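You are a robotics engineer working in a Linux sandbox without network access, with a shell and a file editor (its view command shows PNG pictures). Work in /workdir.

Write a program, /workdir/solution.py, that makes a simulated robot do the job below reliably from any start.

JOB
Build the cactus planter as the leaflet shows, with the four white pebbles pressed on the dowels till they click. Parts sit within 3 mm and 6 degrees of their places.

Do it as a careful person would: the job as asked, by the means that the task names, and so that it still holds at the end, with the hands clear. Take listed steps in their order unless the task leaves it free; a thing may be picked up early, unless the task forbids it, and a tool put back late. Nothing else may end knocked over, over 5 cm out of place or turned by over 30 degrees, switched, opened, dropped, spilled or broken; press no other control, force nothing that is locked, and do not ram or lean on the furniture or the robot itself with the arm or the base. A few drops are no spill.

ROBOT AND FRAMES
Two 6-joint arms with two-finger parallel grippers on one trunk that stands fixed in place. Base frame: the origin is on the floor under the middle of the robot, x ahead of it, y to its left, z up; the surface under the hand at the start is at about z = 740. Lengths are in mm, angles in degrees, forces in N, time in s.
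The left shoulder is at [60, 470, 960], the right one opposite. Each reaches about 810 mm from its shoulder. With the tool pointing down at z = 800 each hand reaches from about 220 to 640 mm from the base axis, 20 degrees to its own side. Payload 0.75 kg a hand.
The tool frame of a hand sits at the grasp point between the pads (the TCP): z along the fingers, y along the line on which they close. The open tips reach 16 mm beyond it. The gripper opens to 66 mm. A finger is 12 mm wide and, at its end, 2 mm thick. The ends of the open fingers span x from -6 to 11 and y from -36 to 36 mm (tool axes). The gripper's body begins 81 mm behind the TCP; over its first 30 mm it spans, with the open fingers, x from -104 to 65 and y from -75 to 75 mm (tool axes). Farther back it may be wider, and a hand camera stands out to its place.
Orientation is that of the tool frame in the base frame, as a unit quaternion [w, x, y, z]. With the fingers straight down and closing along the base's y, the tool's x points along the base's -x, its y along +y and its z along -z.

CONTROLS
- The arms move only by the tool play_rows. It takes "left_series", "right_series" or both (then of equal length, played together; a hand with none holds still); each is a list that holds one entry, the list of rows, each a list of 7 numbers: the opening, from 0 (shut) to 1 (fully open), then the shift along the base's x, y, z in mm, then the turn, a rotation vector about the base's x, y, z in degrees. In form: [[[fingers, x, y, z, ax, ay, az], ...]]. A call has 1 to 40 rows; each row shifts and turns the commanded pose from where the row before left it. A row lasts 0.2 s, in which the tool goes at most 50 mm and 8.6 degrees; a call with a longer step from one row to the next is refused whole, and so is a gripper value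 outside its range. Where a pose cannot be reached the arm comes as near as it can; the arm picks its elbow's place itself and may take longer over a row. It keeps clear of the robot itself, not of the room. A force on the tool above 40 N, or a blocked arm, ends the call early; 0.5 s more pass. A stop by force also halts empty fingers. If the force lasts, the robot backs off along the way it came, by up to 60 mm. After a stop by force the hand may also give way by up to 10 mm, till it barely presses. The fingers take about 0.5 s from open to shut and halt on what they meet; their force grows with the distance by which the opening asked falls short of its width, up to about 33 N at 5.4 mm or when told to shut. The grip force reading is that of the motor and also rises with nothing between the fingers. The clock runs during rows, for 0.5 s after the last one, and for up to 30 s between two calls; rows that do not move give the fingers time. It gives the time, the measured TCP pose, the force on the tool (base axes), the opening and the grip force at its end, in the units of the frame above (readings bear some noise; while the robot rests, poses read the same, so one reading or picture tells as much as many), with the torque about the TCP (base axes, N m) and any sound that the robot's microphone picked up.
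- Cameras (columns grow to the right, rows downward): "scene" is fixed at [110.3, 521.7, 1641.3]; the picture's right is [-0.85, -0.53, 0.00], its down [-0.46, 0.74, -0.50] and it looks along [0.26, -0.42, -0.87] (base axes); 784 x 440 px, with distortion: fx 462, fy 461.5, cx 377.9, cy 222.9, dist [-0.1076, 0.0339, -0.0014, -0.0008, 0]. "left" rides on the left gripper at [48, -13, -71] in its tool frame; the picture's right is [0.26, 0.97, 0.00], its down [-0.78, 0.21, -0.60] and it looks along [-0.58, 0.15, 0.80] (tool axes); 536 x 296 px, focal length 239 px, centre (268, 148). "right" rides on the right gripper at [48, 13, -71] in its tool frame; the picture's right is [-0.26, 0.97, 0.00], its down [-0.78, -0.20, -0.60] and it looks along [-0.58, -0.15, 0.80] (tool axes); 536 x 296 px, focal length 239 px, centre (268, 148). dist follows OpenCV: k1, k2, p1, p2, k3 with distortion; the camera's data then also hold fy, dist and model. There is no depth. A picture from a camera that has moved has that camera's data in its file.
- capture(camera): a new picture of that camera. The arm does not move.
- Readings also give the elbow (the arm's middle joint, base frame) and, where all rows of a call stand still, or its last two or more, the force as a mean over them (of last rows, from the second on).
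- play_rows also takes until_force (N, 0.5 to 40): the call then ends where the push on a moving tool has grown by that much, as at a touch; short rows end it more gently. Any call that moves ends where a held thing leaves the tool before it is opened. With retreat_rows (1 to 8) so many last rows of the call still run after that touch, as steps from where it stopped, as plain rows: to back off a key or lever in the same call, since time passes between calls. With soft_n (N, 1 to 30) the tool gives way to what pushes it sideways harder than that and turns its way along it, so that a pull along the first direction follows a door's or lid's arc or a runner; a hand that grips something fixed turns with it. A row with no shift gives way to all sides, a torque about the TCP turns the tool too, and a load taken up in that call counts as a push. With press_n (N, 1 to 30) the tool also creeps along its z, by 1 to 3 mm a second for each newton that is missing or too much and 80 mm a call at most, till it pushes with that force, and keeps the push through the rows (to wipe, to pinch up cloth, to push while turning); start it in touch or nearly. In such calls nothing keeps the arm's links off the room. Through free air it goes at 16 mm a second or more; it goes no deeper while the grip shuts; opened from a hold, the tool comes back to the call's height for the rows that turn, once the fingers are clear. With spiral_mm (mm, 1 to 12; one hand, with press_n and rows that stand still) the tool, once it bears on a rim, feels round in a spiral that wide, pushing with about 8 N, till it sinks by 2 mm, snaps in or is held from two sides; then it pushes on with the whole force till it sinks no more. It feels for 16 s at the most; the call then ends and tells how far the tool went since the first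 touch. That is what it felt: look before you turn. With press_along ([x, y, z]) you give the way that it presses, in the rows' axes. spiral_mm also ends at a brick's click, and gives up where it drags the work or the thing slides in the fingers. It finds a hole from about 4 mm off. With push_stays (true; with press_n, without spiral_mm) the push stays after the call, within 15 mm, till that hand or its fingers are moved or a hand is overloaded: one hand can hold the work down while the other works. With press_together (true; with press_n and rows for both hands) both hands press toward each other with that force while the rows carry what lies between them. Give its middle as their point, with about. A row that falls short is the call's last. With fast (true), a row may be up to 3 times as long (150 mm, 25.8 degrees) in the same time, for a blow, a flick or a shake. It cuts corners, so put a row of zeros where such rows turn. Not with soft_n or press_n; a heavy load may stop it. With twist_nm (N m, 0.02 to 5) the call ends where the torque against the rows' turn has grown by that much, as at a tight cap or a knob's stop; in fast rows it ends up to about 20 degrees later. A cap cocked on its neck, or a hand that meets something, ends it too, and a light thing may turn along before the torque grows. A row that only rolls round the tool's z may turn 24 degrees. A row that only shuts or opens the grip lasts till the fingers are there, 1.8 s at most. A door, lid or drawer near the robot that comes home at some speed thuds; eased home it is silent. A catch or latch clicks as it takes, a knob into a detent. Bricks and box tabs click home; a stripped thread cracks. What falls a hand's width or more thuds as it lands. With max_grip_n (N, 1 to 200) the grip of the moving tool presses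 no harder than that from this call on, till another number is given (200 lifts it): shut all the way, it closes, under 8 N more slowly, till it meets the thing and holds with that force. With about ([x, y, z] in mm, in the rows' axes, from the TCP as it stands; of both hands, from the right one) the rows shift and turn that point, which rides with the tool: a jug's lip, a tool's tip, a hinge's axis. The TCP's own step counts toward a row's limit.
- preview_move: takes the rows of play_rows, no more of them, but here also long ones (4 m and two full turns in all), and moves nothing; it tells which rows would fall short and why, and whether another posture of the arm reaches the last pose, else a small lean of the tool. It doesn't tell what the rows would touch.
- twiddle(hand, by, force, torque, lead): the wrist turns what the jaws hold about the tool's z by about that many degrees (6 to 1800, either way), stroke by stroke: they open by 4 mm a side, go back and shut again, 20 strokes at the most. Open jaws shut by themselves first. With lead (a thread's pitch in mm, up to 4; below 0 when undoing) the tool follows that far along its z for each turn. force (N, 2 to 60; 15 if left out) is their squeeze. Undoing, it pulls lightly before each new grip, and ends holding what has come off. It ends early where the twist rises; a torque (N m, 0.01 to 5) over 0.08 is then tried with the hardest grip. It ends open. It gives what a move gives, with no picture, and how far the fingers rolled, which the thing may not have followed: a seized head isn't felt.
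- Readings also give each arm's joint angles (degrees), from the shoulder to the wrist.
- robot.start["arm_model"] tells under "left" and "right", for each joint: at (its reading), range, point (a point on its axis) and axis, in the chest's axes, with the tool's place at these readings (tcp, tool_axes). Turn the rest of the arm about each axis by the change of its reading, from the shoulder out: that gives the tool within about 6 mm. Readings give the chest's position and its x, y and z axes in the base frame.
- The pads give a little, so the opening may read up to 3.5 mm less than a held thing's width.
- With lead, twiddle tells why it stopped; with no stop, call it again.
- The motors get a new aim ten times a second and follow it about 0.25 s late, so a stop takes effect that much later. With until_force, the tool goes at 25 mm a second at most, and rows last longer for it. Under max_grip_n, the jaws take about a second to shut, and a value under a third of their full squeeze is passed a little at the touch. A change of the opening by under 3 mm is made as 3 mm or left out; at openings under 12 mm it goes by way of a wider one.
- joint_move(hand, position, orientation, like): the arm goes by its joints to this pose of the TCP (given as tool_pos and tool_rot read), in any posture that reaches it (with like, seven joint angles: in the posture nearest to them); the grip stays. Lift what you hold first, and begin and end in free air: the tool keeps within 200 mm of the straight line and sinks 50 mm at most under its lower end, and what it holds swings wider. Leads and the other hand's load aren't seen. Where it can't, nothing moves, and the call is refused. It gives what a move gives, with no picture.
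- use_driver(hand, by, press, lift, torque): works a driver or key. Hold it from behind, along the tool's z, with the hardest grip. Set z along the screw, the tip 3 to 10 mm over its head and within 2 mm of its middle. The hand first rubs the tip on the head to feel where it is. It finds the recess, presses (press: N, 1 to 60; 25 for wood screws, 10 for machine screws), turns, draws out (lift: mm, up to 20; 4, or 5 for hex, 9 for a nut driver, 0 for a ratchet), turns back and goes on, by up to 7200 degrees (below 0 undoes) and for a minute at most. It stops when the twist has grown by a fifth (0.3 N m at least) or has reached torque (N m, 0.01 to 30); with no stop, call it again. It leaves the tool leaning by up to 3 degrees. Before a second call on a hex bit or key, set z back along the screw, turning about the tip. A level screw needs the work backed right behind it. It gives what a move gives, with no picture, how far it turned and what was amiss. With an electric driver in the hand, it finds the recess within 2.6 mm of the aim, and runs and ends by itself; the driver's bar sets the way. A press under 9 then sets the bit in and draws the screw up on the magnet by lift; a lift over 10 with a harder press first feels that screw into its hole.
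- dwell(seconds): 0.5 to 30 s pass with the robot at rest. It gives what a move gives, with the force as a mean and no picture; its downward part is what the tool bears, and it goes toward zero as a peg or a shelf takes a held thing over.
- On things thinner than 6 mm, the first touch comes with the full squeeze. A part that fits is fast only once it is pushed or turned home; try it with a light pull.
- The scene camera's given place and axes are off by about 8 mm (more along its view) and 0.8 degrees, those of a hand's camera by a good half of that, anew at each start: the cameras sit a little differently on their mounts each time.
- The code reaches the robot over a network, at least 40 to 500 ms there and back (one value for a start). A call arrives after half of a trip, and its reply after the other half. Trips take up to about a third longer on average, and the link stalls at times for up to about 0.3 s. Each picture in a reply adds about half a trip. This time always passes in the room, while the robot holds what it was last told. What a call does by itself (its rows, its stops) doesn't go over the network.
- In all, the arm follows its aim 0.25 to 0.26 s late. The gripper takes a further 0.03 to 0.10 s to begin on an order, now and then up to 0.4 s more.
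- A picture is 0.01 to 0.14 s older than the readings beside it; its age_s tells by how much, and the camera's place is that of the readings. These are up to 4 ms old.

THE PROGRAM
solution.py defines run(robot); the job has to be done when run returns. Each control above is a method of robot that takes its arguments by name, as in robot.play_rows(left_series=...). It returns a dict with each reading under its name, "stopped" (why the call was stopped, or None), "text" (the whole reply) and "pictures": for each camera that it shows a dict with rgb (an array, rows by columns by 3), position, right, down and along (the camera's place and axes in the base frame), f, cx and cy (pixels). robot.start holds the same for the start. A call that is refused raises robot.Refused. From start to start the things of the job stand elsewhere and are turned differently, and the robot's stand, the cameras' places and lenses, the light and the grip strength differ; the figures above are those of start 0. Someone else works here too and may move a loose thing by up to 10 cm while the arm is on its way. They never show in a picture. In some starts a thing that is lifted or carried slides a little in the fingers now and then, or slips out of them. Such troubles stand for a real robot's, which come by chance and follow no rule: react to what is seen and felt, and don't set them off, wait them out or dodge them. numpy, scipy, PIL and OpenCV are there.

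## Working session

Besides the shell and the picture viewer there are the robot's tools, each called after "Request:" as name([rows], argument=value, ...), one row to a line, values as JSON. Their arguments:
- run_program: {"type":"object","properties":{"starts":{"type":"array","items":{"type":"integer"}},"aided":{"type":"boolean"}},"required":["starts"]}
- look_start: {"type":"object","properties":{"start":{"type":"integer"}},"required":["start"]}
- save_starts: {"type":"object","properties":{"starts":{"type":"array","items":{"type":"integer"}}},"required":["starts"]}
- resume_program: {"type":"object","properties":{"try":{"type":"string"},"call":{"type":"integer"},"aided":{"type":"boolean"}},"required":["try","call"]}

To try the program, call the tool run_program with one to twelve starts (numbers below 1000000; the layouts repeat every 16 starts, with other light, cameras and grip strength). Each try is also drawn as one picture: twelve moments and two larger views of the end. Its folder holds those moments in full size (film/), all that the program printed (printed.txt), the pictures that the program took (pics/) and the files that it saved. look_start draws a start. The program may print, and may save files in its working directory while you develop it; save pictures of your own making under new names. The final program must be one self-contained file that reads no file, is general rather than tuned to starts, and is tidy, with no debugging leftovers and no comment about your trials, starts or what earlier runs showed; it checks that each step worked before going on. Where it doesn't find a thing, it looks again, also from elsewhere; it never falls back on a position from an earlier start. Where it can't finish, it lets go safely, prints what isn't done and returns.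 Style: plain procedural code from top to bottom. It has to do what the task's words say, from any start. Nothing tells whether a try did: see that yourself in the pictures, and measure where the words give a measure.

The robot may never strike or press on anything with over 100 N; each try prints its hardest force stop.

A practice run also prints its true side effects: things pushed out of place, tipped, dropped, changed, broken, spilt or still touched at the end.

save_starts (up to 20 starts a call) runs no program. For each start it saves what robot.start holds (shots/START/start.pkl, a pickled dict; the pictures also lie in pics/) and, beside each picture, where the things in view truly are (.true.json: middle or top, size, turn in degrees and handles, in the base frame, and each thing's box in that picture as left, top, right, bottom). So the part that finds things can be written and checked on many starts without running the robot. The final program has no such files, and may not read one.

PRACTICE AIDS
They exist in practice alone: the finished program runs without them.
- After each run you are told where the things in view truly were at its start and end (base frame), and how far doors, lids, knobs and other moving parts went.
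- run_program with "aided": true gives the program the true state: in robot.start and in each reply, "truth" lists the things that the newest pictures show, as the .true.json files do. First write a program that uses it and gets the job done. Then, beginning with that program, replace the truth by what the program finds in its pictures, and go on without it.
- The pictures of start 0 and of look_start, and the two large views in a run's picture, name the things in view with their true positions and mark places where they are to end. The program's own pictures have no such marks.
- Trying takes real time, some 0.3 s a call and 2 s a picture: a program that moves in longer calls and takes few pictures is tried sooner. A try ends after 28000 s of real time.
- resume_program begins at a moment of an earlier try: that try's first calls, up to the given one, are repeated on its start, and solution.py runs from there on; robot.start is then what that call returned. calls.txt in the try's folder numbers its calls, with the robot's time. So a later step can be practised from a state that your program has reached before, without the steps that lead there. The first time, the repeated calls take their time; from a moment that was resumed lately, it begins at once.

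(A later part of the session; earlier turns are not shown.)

Request:
run_program(starts=[72,73,74,75,76,77,78,79,80,81,82,85], aided=true)

```text
start 72: the program ran to its end; ended at 2608 s after 1427 calls; force stops 0; side effects: none; picture: runs/026_start72/film.png
truly, at the start (base frame, mm): planter base middle [560.0, -17.0, 774.0], turned -73.0 degrees; long slat middle [482.0, 157.0, 754.0], turned 8.0 degrees; long slat middle [475.0, 209.0, 754.0], turned 8.0 degrees; long slat middle [460.0, 312.0, 754.0], turned 8.0 degrees; long slat middle [453.0, 363.0, 754.0], turned 8.0 degrees; short slat middle [374.0, 55.0, 746.0], turned -26.0 degrees; short slat middle [484.0, 510.0, 746.0], turned -151.0 degrees; gravel bed middle [457.0, -275.0, 774.0], turned -90.0 degrees; round pebble cactus middle [563.0, -343.0, 773.0], turned -7.0 degrees; tall pebble cactus middle [337.0, -361.0, 775.0], turned -113.0 degrees; flat pebble cactus middle [592.0, -277.0, 771.0], turned -126.0 degrees; pebble finial middle [364.0, -23.0, 750.0], turned -42.0 degrees; pebble finial middle [621.0, -175.0, 750.0], turned 74.0 degrees; pebble finial middle [377.0, -506.0, 750.0], turned -91.0 degrees; pebble finial middle [446.0, -465.0, 750.0], turned -45.0 degrees; slat board middle [468.0, 260.0, 744.0], turned -82.0 degrees
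truly, at the end (base frame, mm): planter base middle [486.0, 94.0, 778.0], turned 16.0 degrees; long slat middle [477.0, 131.0, 772.0], turned 16.0 degrees; long slat middle [497.0, 58.0, 765.0], turned 16.0 degrees; long slat middle [477.0, 130.0, 798.0], turned 16.0 degrees; long slat middle [497.0, 55.0, 791.0], turned -164.0 degrees; short slat middle [406.0, 71.0, 781.0], turned -75.0 degrees; short slat middle [567.0, 116.0, 782.0], turned 105.0 degrees; gravel bed middle [486.0, 91.0, 788.0], turned -164.0 degrees; round pebble cactus middle [563.0, -343.0, 773.0], turned -7.0 degrees; tall pebble cactus middle [337.0, -361.0, 775.0], turned -113.0 degrees; flat pebble cactus middle [591.0, -279.0, 771.0], turned -101.0 degrees; pebble finial middle [557.0, 150.0, 815.0], turned -64.0 degrees; pebble finial middle [577.0, 76.0, 808.0], turned 56.0 degrees; pebble finial middle [418.0, 32.0, 808.0], turned 162.0 degrees; pebble finial middle [397.0, 105.0, 814.0], turned 106.0 degrees; cactus board middle [460.0, -275.0, 753.0], turned -90.0 degrees
Looking again, since the planter is not where it was.
Looking again, since the long slat is not where it was.
Looking again, since the planter is not where it was.
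Looking again, since the planter is not where it was.
Looking again, since the long slat is not where it was.
Looking again, since the flat cactus was not gripped.
 20) * DEG) @ TOOL_DOWN, point)[0], 120))
                                 ~~~~~~~^^^^^^^^^^^^^^^^^^^^^^^^^^^^^^^^^^^^^^^^^^^^^^^^^^^^^^^^^^^^^^^^^^^^^
  File "solution.py", line 1599, in vantage
    costs = costs + 20 * ramp(room, 16, -50) + np.minimum(strain(arm, tools), 12)
            ~~~~~~^~~~~~~~~~~~~~~~~~~~~~~~~~
ValueError: operands could not be broadcast together with shapes (7,) (42,) 

cpu 202

start 73: the program ran to its end; ended at 2636 s after 1245 calls; force stops 0; side effects: none; picture: runs/026_start73/film.png
truly, at the start (base frame, mm): planter base middle [464.0, -14.0, 774.0], turned 70.0 degrees; long slat middle [459.0, 167.0, 754.0], turned -2.0 degrees; long slat middle [460.0, 219.0, 754.0], turned -2.0 degrees; long slat middle [463.0, 323.0, 754.0], turned -2.0 degrees; long slat middle [498.0, 382.0, 754.0], turned 4.0 degrees; short slat middle [337.0, -11.0, 746.0], turned -103.0 degrees; short slat middle [390.0, 278.0, 754.0], turned 3.0 degrees; gravel bed middle [456.0, -275.0, 774.0], turned -90.0 degrees; round pebble cactus middle [304.0, -416.0, 765.0], turned 84.0 degrees; tall pebble cactus middle [609.0, -73.0, 775.0], turned -45.0 degrees; flat pebble cactus middle [396.0, -206.0, 779.0], turned 9.0 degrees; pebble finial middle [678.0, -350.0, 750.0], turned -54.0 degrees; pebble finial middle [311.0, -217.0, 750.0], turned -39.0 degrees; pebble finial middle [308.0, -346.0, 750.0], turned -157.0 degrees; pebble finial middle [353.0, -437.0, 750.0], turned 20.0 degrees; slat board middle [462.0, 271.0, 744.0], turned -92.0 degrees
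truly, at the end (base frame, mm): planter base middle [377.0, -43.0, 774.0], turned 99.0 degrees; long slat middle [339.0, -49.0, 764.0], turned -81.0 degrees; long slat middle [415.0, -36.0, 790.0], turned -81.0 degrees; long slat middle [416.0, -37.0, 764.0], turned 99.0 degrees; long slat middle [339.0, -49.0, 790.0], turned -81.0 degrees; short slat middle [391.0, -125.0, 777.0], turned -171.0 degrees; short slat middle [365.0, 40.0, 777.0], turned 9.0 degrees; gravel bed middle [378.0, -45.0, 784.0], turned -81.0 degrees; round pebble cactus middle [371.0, 1.0, 819.0], turned -81.0 degrees; tall pebble cactus middle [274.0, -78.0, 750.0], turned 174.0 degrees; flat pebble cactus middle [386.0, -90.0, 825.0], turned 98.0 degrees; pebble finial middle [402.0, 45.0, 807.0], turned 10.0 degrees; pebble finial middle [353.0, -130.0, 807.0], turned -76.0 degrees; pebble finial middle [326.0, 33.0, 807.0], turned -16.0 degrees; pebble finial middle [428.0, -118.0, 807.0], turned -156.0 degrees; slat board middle [462.0, 271.0, 744.0], turned -92.0 degrees
Looking again, since the planter is not where it was.
Looking again, since the right arm stopped: the held thing left the tool.
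Looking again, since the tall cactus has left its seat.
 20) * DEG) @ TOOL_DOWN, point)[0], 120))
                                 ~~~~~~~^^^^^^^^^^^^^^^^^^^^^^^^^^^^^^^^^^^^^^^^^^^^^^^^^^^^^^^^^^^^^^^^^^^^^
  File "solution.py", line 1599, in vantage
    costs = costs + 20 * ramp(room, 16, -50) + np.minimum(strain(arm, tools), 12)
            ~~~~~~^~~~~~~~~~~~~~~~~~~~~~~~~~
ValueError: operands could not be broadcast together with shapes (7,) (42,) 

cpu 132

start 74: the program ran to its end; ended at 2492 s after 1103 calls; force stops 0; side effects: none; picture: runs/026_start74/film.png
truly, at the start (base frame, mm): planter base middle [522.0, -24.0, 774.0], turned -91.0 degrees; long slat middle [469.0, 135.0, 754.0], turned 0.0 degrees; long slat middle [463.0, 223.0, 754.0], turned 173.0 degrees; long slat middle [471.0, 291.0, 754.0], turned 0.0 degrees; long slat middle [439.0, 357.0, 754.0], turned -167.0 degrees; short slat middle [394.0, 67.0, 746.0], turned 167.0 degrees; short slat middle [638.0, 109.0, 746.0], turned 83.0 degrees; gravel bed middle [483.0, -282.0, 774.0], turned -95.0 degrees; round pebble cactus middle [566.0, -435.0, 765.0], turned 179.0 degrees; tall pebble cactus middle [330.0, -342.0, 775.0], turned 16.0 degrees; flat pebble cactus middle [300.0, -258.0, 771.0], turned 36.0 degrees; pebble finial middle [628.0, -70.0, 750.0], turned 140.0 degrees; pebble finial middle [342.0, -72.0, 750.0], turned -11.0 degrees; pebble finial middle [534.0, -147.0, 751.0], turned 9.0 degrees; pebble finial middle [435.0, -11.0, 750.0], turned 178.0 degrees; cactus board middle [486.0, -282.0, 753.0], turned -95.0 degrees
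truly, at the end (base frame, mm): planter base middle [437.0, -27.0, 774.0], turned -57.0 degrees; long slat middle [469.0, -7.0, 764.0], turned -56.0 degrees; long slat middle [406.0, -49.0, 764.0], turned 123.0 degrees; long slat middle [471.0, 291.0, 754.0], turned 0.0 degrees; long slat middle [439.0, 357.0, 754.0], turned -167.0 degrees; short slat middle [464.0, 430.0, 746.0], turned -158.0 degrees; short slat middle [638.0, 109.0, 746.0], turned 83.0 degrees; gravel bed middle [483.0, -282.0, 774.0], turned -95.0 degrees; round pebble cactus middle [566.0, -435.0, 765.0], turned 179.0 degrees; tall pebble cactus middle [330.0, -342.0, 775.0], turned 16.0 degrees; flat pebble cactus middle [300.0, -258.0, 771.0], turned 36.0 degrees; pebble finial middle [628.0, -70.0, 750.0], turned 140.0 degrees; pebble finial middle [342.0, -72.0, 750.0], turned -11.0 degrees; pebble finial middle [534.0, -147.0, 751.0], turned 9.0 degrees; pebble finial middle [331.0, 70.0, 750.0], turned 86.0 degrees; cactus board middle [486.0, -282.0, 753.0], turned -95.0 degrees
Looking again, since the pebble is not where it was.
Looking again, since the short slat is out of reach.
Looking again, since the short slat is out of reach.
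Looking again, since the short slat is out of reach.
Looking again, since the short slat is out of reach.
Looking again, since the short slat is out of reach.
Looking again, since the short slat is out of reach.
Looking again, since the short slat is out of reach.
Looking again, since the short slat is out of reach.
Looking again, since the short slat is out of reach.
Looking again, since the short slat is out of reach.
Looking again, since the short slat is out of reach.
Looking again, since the short slat is out of reach.
Looking again, since the short slat is out of reach.
Looking again, since the short slat is out of reach.
 20) * DEG) @ TOOL_DOWN, point)[0], 120))
                                 ~~~~~~~^^^^^^^^^^^^^^^^^^^^^^^^^^^^^^^^^^^^^^^^^^^^^^^^^^^^^^^^^^^^^^^^^^^^^
  File "solution.py", line 1599, in vantage
    costs = costs + 20 * ramp(room, 16, -50) + np.minimum(strain(arm, tools), 12)
            ~~~~~~^~~~~~~~~~~~~~~~~~~~~~~~~~
ValueError: operands could not be broadcast together with shapes (7,) (42,) 

cpu 282

start 75: the program ran to its end; ended at 2463 s after 1135 calls; force stops 0; side effects: none; picture: runs/026_start75/film.png
truly, at the start (base frame, mm): planter base middle [562.0, -104.0, 774.0], turned 0.0 degrees; long slat middle [447.0, 68.0, 754.0], turned -2.0 degrees; long slat middle [448.0, 120.0, 754.0], turned -2.0 degrees; long slat middle [452.0, 224.0, 754.0], turned -2.0 degrees; long slat middle [454.0, 276.0, 754.0], turned -2.0 degrees; short slat middle [654.0, 82.0, 746.0], turned 114.0 degrees; short slat middle [425.0, -163.0, 746.0], turned -98.0 degrees; gravel bed middle [462.0, -317.0, 774.0], turned -94.0 degrees; round pebble cactus middle [382.0, -539.0, 765.0], turned 4.0 degrees; tall pebble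 cactus middle [418.0, -12.0, 775.0], turned 97.0 degrees; flat pebble cactus middle [292.0, -346.0, 771.0], turned 175.0 degrees; pebble finial middle [606.0, -295.0, 750.0], turned 60.0 degrees; pebble finial middle [351.0, -30.0, 750.0], turned -143.0 degrees; pebble finial middle [296.0, -402.0, 750.0], turned -176.0 degrees; pebble finial middle [626.0, -518.0, 750.0], turned -69.0 degrees; slat board middle [450.0, 172.0, 744.0], turned -92.0 degrees
truly, at the end (base frame, mm): planter base middle [430.0, -69.0, 774.0], turned -51.0 degrees; long slat middle [447.0, 68.0, 754.0], turned -2.0 degrees; long slat middle [460.0, -46.0, 764.0], turned 130.0 degrees; long slat middle [402.0, -93.0, 764.0], turned 130.0 degrees; long slat middle [454.0, 276.0, 754.0], turned -2.0 degrees; short slat middle [654.0, 82.0, 746.0], turned 114.0 degrees; short slat middle [348.0, -146.0, 746.0], turned -50.0 degrees; gravel bed middle [462.0, -317.0, 774.0], turned -94.0 degrees; round pebble cactus middle [382.0, -539.0, 765.0], turned 4.0 degrees; tall pebble cactus middle [427.0, 171.0, 783.0], turned 13.0 degrees; flat pebble cactus middle [292.0, -346.0, 771.0], turned 175.0 degrees; pebble finial middle [320.0, -190.0, 750.0], turned 52.0 degrees; pebble finial middle [296.0, -402.0, 750.0], turned -176.0 degrees; pebble finial middle [626.0, -518.0, 750.0], turned -69.0 degrees; cactus board middle [439.0, -364.0, 753.0], turned -86.0 degrees
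Looking again, since the base is not where it was.
Looking again, since the short slat is out of reach.
Looking again, since the short slat is out of reach.
Looking again, since the short slat is out of reach.
Looking again, since the short slat is out of reach.
Looking again, since the short slat is out of reach.
Looking again, since the short slat is out of reach.
Looking again, since the short slat is out of reach.
Looking again, since the short slat is out of reach.
Looking again, since the short slat is out of reach.
Looking again, since the short slat is out of reach.
Looking again, since the short slat is out of reach.
Looking again, since the short slat is out of reach.
Looking again, since the short slat is out of reach.
Looking again, since the short slat is out of reach.
 20) * DEG) @ TOOL_DOWN, point)[0], 120))
                                 ~~~~~~~^^^^^^^^^^^^^^^^^^^^^^^^^^^^^^^^^^^^^^^^^^^^^^^^^^^^^^^^^^^^^^^^^^^^^
  File "solution.py", line 1599, in vantage
    costs = costs + 20 * ramp(room, 16, -50) + np.minimum(strain(arm, tools), 12)
            ~~~~~~^~~~~~~~~~~~~~~~~~~~~~~~~~
ValueError: operands could not be broadcast together with shapes (7,) (42,) 

cpu 316

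start 76: the program ran to its end; ended at 1865 s after 912 calls; force stops 0; side effects: none; picture: runs/026_start76/film.png
truly, at the start (base frame, mm): planter base middle [531.0, -153.0, 774.0], turned -178.0 degrees; long slat middle [558.0, -29.0, 746.0], turned 174.0 degrees; long slat middle [447.0, 117.0, 754.0], turned 9.0 degrees; long slat middle [431.0, 219.0, 754.0], turned 9.0 degrees; long slat middle [423.0, 271.0, 754.0], turned 9.0 degrees; short slat middle [316.0, 32.0, 751.0], turned -112.0 degrees; short slat middle [582.0, 96.0, 752.0], turned -72.0 degrees; gravel bed middle [452.0, -420.0, 774.0], turned -90.0 degrees; round pebble cactus middle [588.0, -412.0, 765.0], turned -165.0 degrees; tall pebble cactus middle [337.0, -524.0, 775.0], turned -8.0 degrees; flat pebble cactus middle [545.0, -317.0, 781.0], turned -112.0 degrees; pebble finial middle [397.0, -179.0, 750.0], turned -114.0 degrees; pebble finial middle [395.0, -74.0, 750.0], turned -158.0 degrees; pebble finial middle [337.0, -274.0, 750.0], turned -100.0 degrees; pebble finial middle [523.0, -262.0, 750.0], turned -108.0 degrees; slat board middle [439.0, 168.0, 744.0], turned -81.0 degrees
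truly, at the end (base frame, mm): planter base middle [419.0, -96.0, 774.0], turned 143.0 degrees; long slat middle [396.0, -128.0, 790.0], turned -37.0 degrees; long slat middle [442.0, -67.0, 764.0], turned -37.0 degrees; long slat middle [442.0, -67.0, 790.0], turned -37.0 degrees; long slat middle [396.0, -128.0, 764.0], turned 143.0 degrees; short slat middle [486.0, -147.0, 777.0], turned -127.0 degrees; short slat middle [353.0, -47.0, 777.0], turned -127.0 degrees; gravel bed middle [419.0, -98.0, 784.0], turned 143.0 degrees; round pebble cactus middle [382.0, -72.0, 819.0], turned 148.0 degrees; tall pebble cactus middle [418.0, -98.0, 829.0], turned 149.0 degrees; flat pebble cactus middle [455.0, -126.0, 825.0], turned 142.0 degrees; pebble finial middle [508.0, -116.0, 807.0], turned 154.0 degrees; pebble finial middle [375.0, -16.0, 807.0], turned -40.0 degrees; pebble finial middle [463.0, -177.0, 807.0], turned -174.0 degrees; pebble finial middle [329.0, -77.0, 807.0], turned -4.0 degrees; cactus board middle [455.0, -420.0, 753.0], turned -90.0 degrees
 20) * DEG) @ TOOL_DOWN, point)[0], 120))
                                 ~~~~~~~^^^^^^^^^^^^^^^^^^^^^^^^^^^^^^^^^^^^^^^^^^^^^^^^^^^^^^^^^^^^^^^^^^^^^
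  File "solution.py", line 1599, in vantage
    costs = costs + 20 * ramp(room, 16, -50) + np.minimum(strain(arm, tools), 12)
            ~~~~~~^~~~~~~~~~~~~~~~~~~~~~~~~~
ValueError: operands could not be broadcast together with shapes (7,) (42,) 

cpu 107

start 77: the program ran to its end; ended at 2626 s after 1389 calls; force stops 0; side effects: none; picture: runs/026_start77/film.png
truly, at the start (base frame, mm): planter base middle [501.0, 12.0, 774.0], turned 96.0 degrees; long slat middle [364.0, 226.0, 754.0], turned 180.0 degrees; long slat middle [412.0, 268.0, 754.0], turned 2.0 degrees; long slat middle [408.0, 372.0, 754.0], turned 2.0 degrees; long slat middle [357.0, 457.0, 753.0], turned -13.0 degrees; short slat middle [312.0, 141.0, 746.0], turned 2.0 degrees; short slat middle [579.0, 239.0, 746.0], turned -109.0 degrees; gravel bed middle [405.0, -270.0, 774.0], turned 81.0 degrees; round pebble cactus middle [571.0, -140.0, 765.0], turned 129.0 degrees; tall pebble cactus middle [347.0, -387.0, 775.0], turned 51.0 degrees; flat pebble cactus middle [279.0, -314.0, 771.0], turned -136.0 degrees; pebble finial middle [364.0, 80.0, 750.0], turned -23.0 degrees; pebble finial middle [268.0, -436.0, 750.0], turned -75.0 degrees; pebble finial middle [264.0, -211.0, 750.0], turned -94.0 degrees; pebble finial middle [608.0, -74.0, 750.0], turned 5.0 degrees; slat board middle [410.0, 320.0, 744.0], turned -88.0 degrees
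truly, at the end (base frame, mm): planter base middle [408.0, 35.0, 774.0], turned 59.0 degrees; long slat middle [376.0, 55.0, 790.0], turned 59.0 degrees; long slat middle [375.0, 54.0, 764.0], turned 59.0 degrees; long slat middle [441.0, 15.0, 764.0], turned 59.0 degrees; short slat middle [452.0, 107.0, 777.0], turned 149.0 degrees; gravel bed middle [410.0, 35.0, 784.0], turned -121.0 degrees; pebble finial middle [418.0, 126.0, 807.0], turned -134.0 degrees; slat board middle [410.0, 320.0, 744.0], turned -88.0 degrees; towel middle [652.0, 591.0, 761.0], its own corners [[757.0, 614.0, 758.0], [757.0, 530.0, 749.0], [608.0, 619.0, 742.0], [560.0, 724.0, 743.0]], 26% lying open
Looking again, since a pebble did not click.
Looking again, since a pebble did not click.
Looking again, since a pebble did not click.
Looking again, since the right arm stopped: stopped in row 13 (right hand): the arm was blocked; the commanded pose is now the measured one.
Looking again, since the right arm stopped: stopped in row 13 (right hand): the arm was blocked; the commanded pose is now the measured one.
 20) * DEG) @ TOOL_DOWN, point)[0], 120))
                                 ~~~~~~~^^^^^^^^^^^^^^^^^^^^^^^^^^^^^^^^^^^^^^^^^^^^^^^^^^^^^^^^^^^^^^^^^^^^^
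  File "solution.py", line 1599, in vantage
    costs = costs + 20 * ramp(room, 16, -50) + np.minimum(strain(arm, tools), 12)
            ~~~~~~^~~~~~~~~~~~~~~~~~~~~~~~~~
ValueError: operands could not be broadcast together with shapes (7,) (42,) 

cpu 147

start 78: the program ran to its end; ended at 1663 s after 921 calls; force stops 0; side effects: none; picture: runs/026_start78/film.png
truly, at the start (base frame, mm): planter base middle [415.0, -73.0, 774.0], turned 171.0 degrees; long slat middle [410.0, 111.0, 754.0], turned 0.0 degrees; long slat middle [410.0, 163.0, 754.0], turned 0.0 degrees; long slat middle [410.0, 267.0, 754.0], turned 0.0 degrees; long slat middle [359.0, 317.0, 754.0], turned 179.0 degrees; short slat middle [343.0, 29.0, 746.0], turned -175.0 degrees; short slat middle [371.0, 397.0, 746.0], turned 177.0 degrees; gravel bed middle [410.0, -329.0, 774.0], turned -95.0 degrees; round pebble cactus middle [335.0, -198.0, 765.0], turned 142.0 degrees; tall pebble cactus middle [566.0, -46.0, 775.0], turned 132.0 degrees; flat pebble cactus middle [521.0, -457.0, 771.0], turned -180.0 degrees; pebble finial middle [423.0, -522.0, 750.0], turned 93.0 degrees; pebble finial middle [326.0, -387.0, 758.0], turned 84.0 degrees; pebble finial middle [270.0, -142.0, 750.0], turned -15.0 degrees; pebble finial middle [332.0, -253.0, 758.0], turned -21.0 degrees; slat board middle [410.0, 215.0, 744.0], turned -90.0 degrees
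truly, at the end (base frame, mm): planter base middle [419.0, -29.0, 774.0], turned 143.0 degrees; long slat middle [443.0, 2.0, 764.0], turned 143.0 degrees; long slat middle [442.0, 2.0, 790.0], turned 143.0 degrees; long slat middle [396.0, -59.0, 790.0], turned 143.0 degrees; long slat middle [396.0, -60.0, 764.0], turned -37.0 degrees; short slat middle [485.0, -78.0, 777.0], turned -128.0 degrees; short slat middle [352.0, 22.0, 777.0], turned -127.0 degrees; gravel bed middle [420.0, -30.0, 784.0], turned 143.0 degrees; round pebble cactus middle [383.0, -1.0, 819.0], turned -35.0 degrees; tall pebble cactus middle [420.0, -29.0, 829.0], turned 147.0 degrees; flat pebble cactus middle [455.0, -57.0, 825.0], turned 145.0 degrees; pebble finial middle [375.0, 52.0, 807.0], turned -26.0 degrees; pebble finial middle [329.0, -9.0, 807.0], turned -34.0 degrees; pebble finial middle [463.0, -109.0, 807.0], turned 174.0 degrees; cactus board middle [413.0, -330.0, 753.0], turned -95.0 degrees; towel middle [652.0, 491.0, 761.0], its own corners [[757.0, 514.0, 758.0], [757.0, 430.0, 749.0], [608.0, 519.0, 742.0], [560.0, 624.0, 743.0]], 26% lying open
 20) * DEG) @ TOOL_DOWN, point)[0], 120))
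                                 ~~~~~~~^^^^^^^^^^^^^^^^^^^^^^^^^^^^^^^^^^^^^^^^^^^^^^^^^^^^^^^^^^^^^^^^^^^^^
  File "solution.py", line 1599, in vantage
    costs = costs + 20 * ramp(room, 16, -50) + np.minimum(strain(arm, tools), 12)
            ~~~~~~^~~~~~~~~~~~~~~~~~~~~~~~~~
ValueError: operands could not be broadcast together with shapes (7,) (42,) 

cpu 97

start 79: the program ran to its end; ended at 2169 s after 1064 calls; force stops 0; side effects: none; picture: runs/026_start79/film.png
truly, at the start (base frame, mm): planter base middle [521.0, 12.0, 774.0], turned 12.0 degrees; long slat middle [323.0, -28.0, 746.0], turned -79.0 degrees; long slat middle [465.0, 210.0, 754.0], turned -6.0 degrees; long slat middle [476.0, 313.0, 754.0], turned -6.0 degrees; long slat middle [444.0, 409.0, 752.0], turned -173.0 degrees; short slat middle [369.0, 156.0, 754.0], turned 28.0 degrees; short slat middle [601.0, 245.0, 751.0], turned 86.0 degrees; gravel bed middle [457.0, -275.0, 774.0], turned -90.0 degrees; round pebble cactus middle [330.0, -377.0, 765.0], turned 138.0 degrees; tall pebble cactus middle [622.0, -116.0, 775.0], turned 26.0 degrees; flat pebble cactus middle [402.0, -437.0, 771.0], turned -177.0 degrees; pebble finial middle [315.0, -293.0, 750.0], turned 20.0 degrees; pebble finial middle [527.0, -462.0, 750.0], turned 154.0 degrees; pebble finial middle [558.0, -142.0, 750.0], turned -11.0 degrees; pebble finial middle [385.0, -93.0, 750.0], turned 67.0 degrees; slat board middle [471.0, 261.0, 744.0], turned -96.0 degrees
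truly, at the end (base frame, mm): planter base middle [416.0, 4.0, 774.0], turned -2.0 degrees; long slat middle [415.0, -33.0, 764.0], turned 178.0 degrees; long slat middle [465.0, 210.0, 754.0], turned -6.0 degrees; long slat middle [476.0, 313.0, 754.0], turned -6.0 degrees; long slat middle [417.0, 41.0, 764.0], turned -2.0 degrees; short slat middle [369.0, 156.0, 754.0], turned 28.0 degrees; short slat middle [601.0, 245.0, 751.0], turned 86.0 degrees; gravel bed middle [457.0, -275.0, 774.0], turned -90.0 degrees; round pebble cactus middle [330.0, -377.0, 765.0], turned 138.0 degrees; tall pebble cactus middle [622.0, -116.0, 775.0], turned 26.0 degrees; flat pebble cactus middle [402.0, -437.0, 771.0], turned -177.0 degrees; pebble finial middle [315.0, -293.0, 750.0], turned 20.0 degrees; pebble finial middle [527.0, -462.0, 750.0], turned 154.0 degrees; pebble finial middle [558.0, -142.0, 750.0], turned -11.0 degrees; pebble finial middle [385.0, -93.0, 750.0], turned 67.0 degrees; cactus board middle [460.0, -275.0, 753.0], turned -90.0 degrees
Looking again, since the short slat is out of reach.
Looking again, since the short slat is out of reach.
Looking again, since the short slat is out of reach.
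Looking again, since the short slat is out of reach.
Looking again, since the short slat is out of reach.
Looking again, since the short slat is out of reach.
Looking again, since the short slat is out of reach.
Looking again, since the short slat is out of reach.
Looking again, since the short slat is out of reach.
Looking again, since the short slat is out of reach.
Looking again, since the short slat is out of reach.
Looking again, since the short slat is out of reach.
Looking again, since the short slat is out of reach.
Looking again, since the short slat is out of reach.
Looking again, since the short slat is out of reach.
 20) * DEG) @ TOOL_DOWN, point)[0], 120))
                                 ~~~~~~~^^^^^^^^^^^^^^^^^^^^^^^^^^^^^^^^^^^^^^^^^^^^^^^^^^^^^^^^^^^^^^^^^^^^^
  File "solution.py", line 1599, in vantage
    costs = costs + 20 * ramp(room, 16, -50) + np.minimum(strain(arm, tools), 12)
            ~~~~~~^~~~~~~~~~~~~~~~~~~~~~~~~~
ValueError: operands could not be broadcast together with shapes (7,) (42,) 

cpu 287

start 80: the program ran to its end; ended at 2531 s after 1250 calls; force stops 1, the hardest at 40 N; side effects: none; picture: runs/026_start80/film.png
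truly, at the start (base frame, mm): planter base middle [510.0, 32.0, 774.0], turned 54.0 degrees; long slat middle [346.0, 194.0, 754.0], turned -1.0 degrees; long slat middle [393.0, 260.0, 754.0], turned 11.0 degrees; long slat middle [374.0, 362.0, 754.0], turned 11.0 degrees; long slat middle [364.0, 413.0, 754.0], turned 11.0 degrees; short slat middle [269.0, -35.0, 746.0], turned 116.0 degrees; short slat middle [529.0, 291.0, 751.0], turned 125.0 degrees; gravel bed middle [407.0, -225.0, 774.0], turned -90.0 degrees; round pebble cactus middle [481.0, -391.0, 765.0], turned -102.0 degrees; tall pebble cactus middle [304.0, -15.0, 752.0], turned 93.0 degrees; flat pebble cactus middle [255.0, -254.0, 771.0], turned -4.0 degrees; pebble finial middle [343.0, 95.0, 750.0], turned -80.0 degrees; pebble finial middle [541.0, -375.0, 750.0], turned -136.0 degrees; pebble finial middle [318.0, -321.0, 758.0], turned -172.0 degrees; pebble finial middle [466.0, -447.0, 750.0], turned 147.0 degrees; slat board middle [383.0, 311.0, 744.0], turned -79.0 degrees
truly, at the end (base frame, mm): planter base middle [435.0, 26.0, 774.0], turned 87.0 degrees; long slat middle [397.0, 27.0, 764.0], turned 87.0 degrees; long slat middle [474.0, 23.0, 764.0], turned 87.0 degrees; long slat middle [397.0, 28.0, 790.0], turned 87.0 degrees; long slat middle [474.0, 23.0, 790.0], turned 87.0 degrees; short slat middle [440.0, 109.0, 777.0], turned 177.0 degrees; gravel bed middle [437.0, 20.0, 797.0], turned 86.0 degrees; round pebble cactus middle [441.0, 73.0, 823.0], turned -97.0 degrees; tall pebble cactus middle [438.0, 30.0, 841.0], turned 85.0 degrees; flat pebble cactus middle [436.0, -17.0, 847.0], turned -92.0 degrees; pebble finial middle [478.0, 106.0, 807.0], turned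 134.0 degrees; pebble finial middle [393.0, -55.0, 807.0], turned 118.0 degrees; pebble finial middle [468.0, -60.0, 807.0], turned 51.0 degrees; pebble finial middle [402.0, 110.0, 807.0], turned 92.0 degrees; slat board middle [383.0, 311.0, 744.0], turned -79.0 degrees; towel middle [652.0, 591.0, 761.0], its own corners [[757.0, 614.0, 758.0], [757.0, 530.0, 749.0], [608.0, 619.0, 742.0], [560.0, 724.0, 743.0]], 26% lying open
Looking again, since the left arm stopped: stopped in row 1 (left hand): the force on the tool passed its limit at 40 N (the readings are from after the stop); the commanded pose is now the measured one.
Looking again, since a tall cactus is not to be seen.
Looking again, since a tall cactus is not to be seen.
Looking again, since a tall cactus is not to be seen.
Looking again, since a tall cactus is not to be seen.
Looking again, since a tall cactus is not to be seen.
Looking again, since a tall cactus is not to be seen.
 20) * DEG) @ TOOL_DOWN, point)[0], 120))
                                 ~~~~~~~^^^^^^^^^^^^^^^^^^^^^^^^^^^^^^^^^^^^^^^^^^^^^^^^^^^^^^^^^^^^^^^^^^^^^
  File "solution.py", line 1599, in vantage
    costs = costs + 20 * ramp(room, 16, -50) + np.minimum(strain(arm, tools), 12)
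            ~~~~~~^~~~~~~~~~~~~~~~~~~~~~~~~~
ValueError: operands could not be broadcast together with shapes (7,) (42,) 

cpu 228

start 81: the program ran to its end; ended at 1728 s after 993 calls; force stops 0; side effects: none; picture: runs/026_start81/film.png
truly, at the start (base frame, mm): planter base middle [514.0, -107.0, 774.0], turned -88.0 degrees; long slat middle [325.0, -147.0, 746.0], turned -82.0 degrees; long slat middle [460.0, 113.0, 754.0], turned 0.0 degrees; long slat middle [460.0, 217.0, 754.0], turned 0.0 degrees; long slat middle [505.0, 280.0, 754.0], turned -16.0 degrees; short slat middle [300.0, 169.0, 746.0], turned 101.0 degrees; short slat middle [524.0, 165.0, 754.0], turned 0.0 degrees; gravel bed middle [462.0, -431.0, 774.0], turned -97.0 degrees; round pebble cactus middle [604.0, -334.0, 765.0], turned -105.0 degrees; tall pebble cactus middle [420.0, -73.0, 775.0], turned 154.0 degrees; flat pebble cactus middle [632.0, -191.0, 771.0], turned 122.0 degrees; pebble finial middle [384.0, -390.0, 758.0], turned 157.0 degrees; pebble finial middle [307.0, -376.0, 750.0], turned -158.0 degrees; pebble finial middle [391.0, -445.0, 758.0], turned -99.0 degrees; pebble finial middle [617.0, -275.0, 750.0], turned 20.0 degrees; slat board middle [460.0, 165.0, 744.0], turned -90.0 degrees
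truly, at the end (base frame, mm): planter base middle [424.0, -77.0, 774.0], turned -36.0 degrees; long slat middle [402.0, -109.0, 764.0], turned -36.0 degrees; long slat middle [401.0, -108.0, 790.0], turned -36.0 degrees; long slat middle [447.0, -47.0, 790.0], turned 144.0 degrees; short slat middle [491.0, -126.0, 777.0], turned 53.0 degrees; short slat middle [358.0, -29.0, 777.0], turned -126.0 degrees; gravel bed middle [426.0, -78.0, 784.0], turned 144.0 degrees; round pebble cactus middle [389.0, -52.0, 819.0], turned 144.0 degrees; tall pebble cactus middle [427.0, -78.0, 829.0], turned -35.0 degrees; flat pebble cactus middle [462.0, -104.0, 825.0], turned 145.0 degrees; pebble finial middle [380.0, 2.0, 807.0], turned 82.0 degrees; pebble finial middle [514.0, -96.0, 807.0], turned 37.0 degrees; pebble finial middle [468.0, -157.0, 807.0], turned 7.0 degrees; pebble finial middle [335.0, -59.0, 807.0], turned -161.0 degrees; cactus board middle [460.0, -375.0, 753.0], turned -90.0 degrees
 20) * DEG) @ TOOL_DOWN, point)[0], 120))
                                 ~~~~~~~^^^^^^^^^^^^^^^^^^^^^^^^^^^^^^^^^^^^^^^^^^^^^^^^^^^^^^^^^^^^^^^^^^^^^
  File "solution.py", line 1599, in vantage
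    costs = costs + 20 * ramp(room, 16, -50) + np.minimum(strain(arm, tools), 12)
            ~~~~~~^~~~~~~~~~~~~~~~~~~~~~~~~~
ValueError: operands could not be broadcast together with shapes (7,) (42,) 

cpu 98

start 82: the program ran to its end; ended at 1340 s after 811 calls; force stops 0; side effects: none; picture: runs/026_start82/film.png
truly, at the start (base frame, mm): planter base middle [512.0, -11.0, 774.0], turned -86.0 degrees; long slat middle [393.0, 41.0, 751.0], turned -97.0 degrees; long slat middle [460.0, 213.0, 754.0], turned 0.0 degrees; long slat middle [460.0, 317.0, 754.0], turned 0.0 degrees; long slat middle [460.0, 369.0, 754.0], turned 0.0 degrees; short slat middle [318.0, 136.0, 746.0], turned 88.0 degrees; short slat middle [600.0, 248.0, 751.0], turned -64.0 degrees; gravel bed middle [431.0, -265.0, 774.0], turned -91.0 degrees; round pebble cactus middle [535.0, -399.0, 765.0], turned -89.0 degrees; tall pebble cactus middle [492.0, -170.0, 785.0], turned 30.0 degrees; flat pebble cactus middle [610.0, 1.0, 771.0], turned 143.0 degrees; pebble finial middle [578.0, -161.0, 750.0], turned 150.0 degrees; pebble finial middle [305.0, -35.0, 750.0], turned 91.0 degrees; pebble finial middle [404.0, -157.0, 758.0], turned 163.0 degrees; pebble finial middle [349.0, -178.0, 758.0], turned -171.0 degrees; slat board middle [460.0, 265.0, 744.0], turned -90.0 degrees
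truly, at the end (base frame, mm): planter base middle [411.0, -16.0, 774.0], turned -43.0 degrees; long slat middle [438.0, 12.0, 790.0], turned 137.0 degrees; long slat middle [386.0, -45.0, 764.0], turned -43.0 degrees; long slat middle [386.0, -45.0, 790.0], turned -43.0 degrees; long slat middle [438.0, 11.0, 764.0], turned -43.0 degrees; short slat middle [473.0, -72.0, 777.0], turned 47.0 degrees; short slat middle [351.0, 39.0, 777.0], turned -133.0 degrees; gravel bed middle [413.0, -16.0, 784.0], turned -43.0 degrees; round pebble cactus middle [380.0, 16.0, 819.0], turned -42.0 degrees; tall pebble cactus middle [413.0, -16.0, 829.0], turned -49.0 degrees; flat pebble cactus middle [447.0, -48.0, 825.0], turned 138.0 degrees; pebble finial middle [498.0, -46.0, 807.0], turned 73.0 degrees; pebble finial middle [376.0, 68.0, 807.0], turned -13.0 degrees; pebble finial middle [446.0, -101.0, 807.0], turned 85.0 degrees; pebble finial middle [325.0, 12.0, 807.0], turned 151.0 degrees; cactus board middle [435.0, -265.0, 753.0], turned -91.0 degrees
 20) * DEG) @ TOOL_DOWN, point)[0], 120))
                                 ~~~~~~~^^^^^^^^^^^^^^^^^^^^^^^^^^^^^^^^^^^^^^^^^^^^^^^^^^^^^^^^^^^^^^^^^^^^^
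  File "solution.py", line 1599, in vantage
    costs = costs + 20 * ramp(room, 16, -50) + np.minimum(strain(arm, tools), 12)
            ~~~~~~^~~~~~~~~~~~~~~~~~~~~~~~~~
ValueError: operands could not be broadcast together with shapes (7,) (42,) 

cpu 88

start 85: the program ran to its end; ended at 2512 s after 1398 calls; force stops 1, the hardest at 50 N; side effects: none; picture: runs/026_start85/film.png
truly, at the start (base frame, mm): planter base middle [577.0, -27.0, 774.0], turned -94.0 degrees; long slat middle [406.0, 79.0, 752.0], turned 124.0 degrees; long slat middle [463.0, 212.0, 754.0], turned 4.0 degrees; long slat middle [455.0, 316.0, 754.0], turned 4.0 degrees; long slat middle [451.0, 368.0, 754.0], turned 4.0 degrees; short slat middle [468.0, 471.0, 746.0], turned 135.0 degrees; short slat middle [548.0, 129.0, 753.0], turned -143.0 degrees; gravel bed middle [457.0, -275.0, 774.0], turned -90.0 degrees; round pebble cactus middle [384.0, -193.0, 766.0], turned 27.0 degrees; tall pebble cactus middle [352.0, -71.0, 775.0], turned -173.0 degrees; flat pebble cactus middle [586.0, -357.0, 771.0], turned 163.0 degrees; pebble finial middle [363.0, -482.0, 750.0], turned 179.0 degrees; pebble finial middle [623.0, -430.0, 750.0], turned 19.0 degrees; pebble finial middle [438.0, -460.0, 750.0], turned 111.0 degrees; pebble finial middle [430.0, -48.0, 750.0], turned 117.0 degrees; cactus board middle [460.0, -275.0, 753.0], turned -90.0 degrees
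truly, at the end (base frame, mm): planter base middle [418.0, -9.0, 774.0], turned -45.0 degrees; long slat middle [444.0, 18.0, 764.0], turned 135.0 degrees; long slat middle [391.0, -37.0, 764.0], turned -45.0 degrees; long slat middle [391.0, -37.0, 790.0], turned -45.0 degrees; long slat middle [445.0, 18.0, 790.0], turned -45.0 degrees; short slat middle [359.0, 49.0, 777.0], turned -135.0 degrees; short slat middle [477.0, -67.0, 777.0], turned -134.0 degrees; gravel bed middle [416.0, -11.0, 784.0], turned -44.0 degrees; round pebble cactus middle [384.0, 20.0, 819.0], turned 162.0 degrees; tall pebble cactus middle [417.0, -11.0, 829.0], turned -48.0 degrees; flat pebble cactus middle [449.0, -43.0, 825.0], turned -43.0 degrees; pebble finial middle [503.0, -40.0, 807.0], turned -8.0 degrees; pebble finial middle [450.0, -95.0, 807.0], turned 83.0 degrees; pebble finial middle [331.0, 22.0, 807.0], turned 11.0 degrees; pebble finial middle [386.0, 77.0, 807.0], turned 154.0 degrees; slat board middle [459.0, 264.0, 744.0], turned -86.0 degrees
Looking again, since the flat cactus was not gripped.
Looking again, since the flat cactus is not where it was.
Looking again, since the flat cactus is out of reach.
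Looking again, since the flat cactus is not where it was.
Looking again, since the flat cactus is not where it was.
Looking again, since the flat cactus is not where it was.
Looking again, since the right arm stopped: stopped in row 9 (right hand): the force on the tool passed its limit at 50 N (the readings are from after the stop); the commanded pose is now the measured one.
 20) * DEG) @ TOOL_DOWN, point)[0], 120))
                                 ~~~~~~~^^^^^^^^^^^^^^^^^^^^^^^^^^^^^^^^^^^^^^^^^^^^^^^^^^^^^^^^^^^^^^^^^^^^^
  File "solution.py", line 1599, in vantage
    costs = costs + 20 * ramp(room, 16, -50) + np.minimum(strain(arm, tools), 12)
            ~~~~~~^~~~~~~~~~~~~~~~~~~~~~~~~~
ValueError: operands could not be broadcast together with shapes (7,) (42,) 

cpu 168
```

```bash
cd /workdir; cat d.sh seg.sh; grep -h "^mount" runs/026_*/dev.txt | head -24; for s in 74 75 79; do echo == $s; grep -v "^  *\(align\|lower\|fits\|recognise\)" runs/026_start$s/dev.txt | grep -n "TROUBLE" | head -3; done
```

```text
#!/bin/bash
# d.sh RUNGLOB [pattern] : short dev log
for r in /workdir/runs/$1; do echo "#### $(basename $r)"; if [ -n "$2" ]; then grep -E "$2" $r/dev.txt; else grep -v -e '  lower' -e '  align ' -e '  fit ' -e '  hold.*[0-9] $' $r/dev.txt; fi | sed -e 's/  */ /g' -e 's/\[ /[/g' -e 's/ \]/]/g' | cut -c1-170; done
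#!/bin/bash
# seg.sh RUN FROMCALL TOCALL [exclude regex]: dev log between calls
awk -v a=$2 -v b=$3 '{ if ($1=="fit") n=$2; else if ($1==">") n=$3; else if ($2=="state") n=$3; else if ($1=="TROUBLE"||$1=="survey") n=$2; if (n>=a && n<=b) print }' /workdir/runs/$1/dev.txt | grep -v -E "${4:-  lower|  align }" | sed -e 's/  */ /g' -e 's/\[ /[/g' -e 's/ \]/]/g' | cut -c1-150
mount left [ 0.2  -0.14 -0.25]
mount right [0.41 0.69 0.2 ]
mount left [ 0.61  0.28 -0.24]
mount right [-0.74  0.79  0.5 ]
mount left [-0.83 -0.   -0.45]
mount right [ 0.81 -1.15 -0.01]
mount left [-0.76  1.11  1.07]
mount right [-1.2  -0.44  0.24]
mount left [-0.54  0.64 -0.24]
mount right [-0.78 -0.97  0.16]
mount left [-0.78 -0.04 -0.17]
mount right [ 0.47 -1.    0.13]
mount left [ 0.52 -0.38 -0.39]
mount right [0.3  1.01 0.33]
mount left [ 0.51 -0.13 -0.12]
mount right [-0.05  0.55  0.09]
mount left [-1.59  0.62  1.04]
mount right [-0.59 -1.07  0.07]
mount left [-0.74  0.48 -0.35]
mount right [-0.1  -1.36  0.12]
mount left [-0.65  0.76 -0.6 ]
mount right [-0.67 -0.75  0.52]
mount left [-0.75 -0.52 -0.41]
mount right [ 1.06 -0.78  0.12]
== 74
19:TROUBLE 107 the pebble is not where it was
78:TROUBLE 293 the short slat is out of reach
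85:TROUBLE 355 the short slat is out of reach
== 75
38:TROUBLE 165 the base is not where it was
87:TROUBLE 325 the short slat is out of reach
94:TROUBLE 387 the short slat is out of reach
== 79
63:TROUBLE 192 the short slat is out of reach
70:TROUBLE 254 the short slat is out of reach
77:TROUBLE 316 the short slat is out of reach
```

```bash
cd /workdir; grep -v "^  *\(align\|lower\|fits\|recognise\)" runs/026_start79/dev.txt | awk '/TROUBLE/{c++} c<2' | tail -22 | cut -c1-200; ls runs/026_start79/state* runs/026_start74/state* runs/026_start75/state* | sed 's/.*start//' | tr '\n' ' '
```

```text
 > gripped 165 long slat true-mine [ 2.2 -2.4  1.1] z 752.0 tilt 10 /11 dyaw 0 
  hold long slat 485.04 1.0
  hold long slat 485.04 0.98
  fit 171 base [822.43   0.9 ] [ 0.01 -0.    0.07 -0.2   0.03  0.02] [0.9 0.9]
  hold long slat 484.95 0.95
 > aligned 175 long slat true-mine [-1.  -0.8  0. ] z 818.0 tilt 0 /0 dyaw -0 
 entry gap -1.62 joints [  51.41   48.26   60.15   -3.18   69.65 -128.11]
  SLID long slat 1 0.75 0.81 [ 0.07  1.27 -0.18] [-0.28  0.05  0.07]
  hold long slat 458.72 0.81
 seat gap 0.92
  fit 192 base [375.92   0.9 ] [ 0.   -0.    0.29 -0.28 -0.09  0.01] [0.92 0.91]
 > SEATED 192 long slat true-mine [-0.1 -0.3  0.5] z 764.0 tilt 0 /0 dyaw 0 
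  there long slat 477.91 0.87
=== state 192 t 356.1
move part short slat
TROUBLE 192 the short slat is out of reach
  fit 254 base [3265.85    0.91] [-0.04 -0.01 -0.08 -0.06  0.28  0.05] [0.81 0.81]
  there long slat 2468.69 0.71
  there long slat 2382.19 0.76
survey 254 emptied [] missing []
=== state 254 t 473.4
move part short slat
74/state_1037.pkl 74/state_1099.pkl 74/state_218.pkl 74/state_257.pkl 74/state_293.pkl 74/state_355.pkl 74/state_417.pkl 74/state_479.pkl 74/state_541.pkl 74/state_603.pkl 74/state_665.pkl 74/state_727.pkl 74/state_789.pkl 74/state_851.pkl 74/state_913.pkl 74/state_975.pkl 75/state_1007.pkl 75/state_1069.pkl 75/state_1131.pkl 75/state_244.pkl 75/state_286.pkl 75/state_325.pkl 75/state_387.pkl 75/state_449.pkl 75/state_511.pkl 75/state_573.pkl 75/state_635.pkl 75/state_697.pkl 75/state_759.pkl 75/state_821.pkl 75/state_883.pkl 75/state_945.pkl 79/state_1060.pkl 79/state_116.pkl 79/state_156.pkl 79/state_192.pkl 79/state_254.pkl 79/state_316.pkl 79/state_378.pkl 79/state_440.pkl 79/state_502.pkl 79/state_564.pkl 79/state_626.pkl 79/state_688.pkl 79/state_750.pkl 79/state_812.pkl 79/state_874.pkl 79/state_936.pkl 79/state_998.pkl 
```

```bash
cd /workdir; ./d.sh 026_start72 'site|dragged|TROUBLE|survey|===|SEATED|FAILED|move part|^take|calib' | head -70
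```

```text
#### 026_start72
calibrated [0.8]
survey 67 emptied [] missing []
site [410. -15.] -43.11 18.77 stay 90.43 ['short slat', 'pebble']
move part short slat
take short slat left cost 1.7
site [410. -15.] -43.1 13.8 stay 87.4 ['pebble']
move part pebble
take pebble right cost 0.55
site [410. -15.] -43.1 11.78 stay 87.4 []
take base left cost 0.6
dragged [0.2 -0.1 4.55 -1.54 9.47 -0.64]
=== state 155 t 304.0
take long slat left cost 1.26
 > SEATED 189 long slat true-mine [0.2 0.2 0.5] z 764.0 tilt 0 /0 dyaw 1 
=== state 189 t 360.6
take long slat left cost 1.0
 > FAILED 223 long slat true-mine [-5.2 -0.8 4.8] z 796.0 tilt 11 /8 dyaw 1 
TROUBLE 229 the planter is not where it was
TROUBLE 249 the long slat is not where it was
survey 311 emptied [] missing ['long slat']
=== state 311 t 578.9
take long slat left cost 1.23
TROUBLE 326 the planter is not where it was
survey 404 emptied [] missing ['long slat']
=== state 404 t 757.9
take long slat left cost 1.11
TROUBLE 419 the planter is not where it was
survey 497 emptied [] missing ['long slat']
=== state 497 t 935.4
take long slat left cost 1.17
 > FAILED 535 long slat true-mine [-0.1 1.8 5.9] z 784.0 tilt 4 /4 dyaw 1 
 > FAILED 560 long slat true-mine [-2.9 1. 5.8] z 784.0 tilt 4 /4 dyaw 0 
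 > FAILED 580 long slat true-mine [-2.3 0.8 6.1] z 785.0 tilt 4 /4 dyaw 1 
 > FAILED 604 long slat true-mine [1.9 1.5 7.5] z 792.0 tilt 5 /5 dyaw 1 
 > FAILED 632 long slat true-mine [2.5 -0.9 6.8] z 793.0 tilt 5 /6 dyaw 1 
 > FAILED 650 long slat true-mine [-1.1 1.9 6.6] z 793.0 tilt 3 /4 dyaw 1 
=== state 667 t 1274.6
take long slat left cost 1.59
TROUBLE 669 the long slat is not where it was
survey 731 emptied [] missing []
=== state 731 t 1391.7
take long slat left cost 0.22
 > SEATED 770 long slat true-mine [0.5 0.3 8.4] z 772.0 tilt 5 /3 dyaw -0 
=== state 770 t 1466.4
take short slat left cost 3.49
 > SEATED 808 short slat true-mine [-0.8 -1.3 4.5] z 781.0 tilt 5 /3 dyaw 0 
=== state 808 t 1519.8
take short slat left cost 1.57
 > SEATED 852 short slat true-mine [-0.1 -1.4 4.5] z 781.0 tilt 5 /3 dyaw 0 
=== state 852 t 1577.0
take long slat left cost 3.51
 > SEATED 890 long slat true-mine [0.4 -2.3 1.5] z 791.0 tilt 5 /3 dyaw -0 
=== state 890 t 1638.0
take long slat left cost 1.5
 > SEATED 928 long slat true-mine [-0.2 -0.7 8.4] z 798.0 tilt 5 /3 dyaw -0 
=== state 928 t 1689.0
move part pebble
take pebble right cost 2.76
take pebble right cost 7.88
 > SEATED 990 pebble true-mine [-0.8 -3.8 2.5] z 809.0 tilt 5 /3 dyaw -3 
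=== state 990 t 1802.6
=== state 1006 t 1833.8
take pebble right cost 1.81
 > SEATED 1047 pebble true-mine [1.4 -1.3 11.6] z 819.0 tilt 16 /3 dyaw 3 
=== state 1054 t 1927.8
=== state 1070 t 1951.2
take pebble left cost 1.36
 > SEATED 1110 pebble true-mine [-0.1 -3. 8.3] z 816.0 tilt 5 /3 dyaw -5 
=== state 1110 t 2021.8
```

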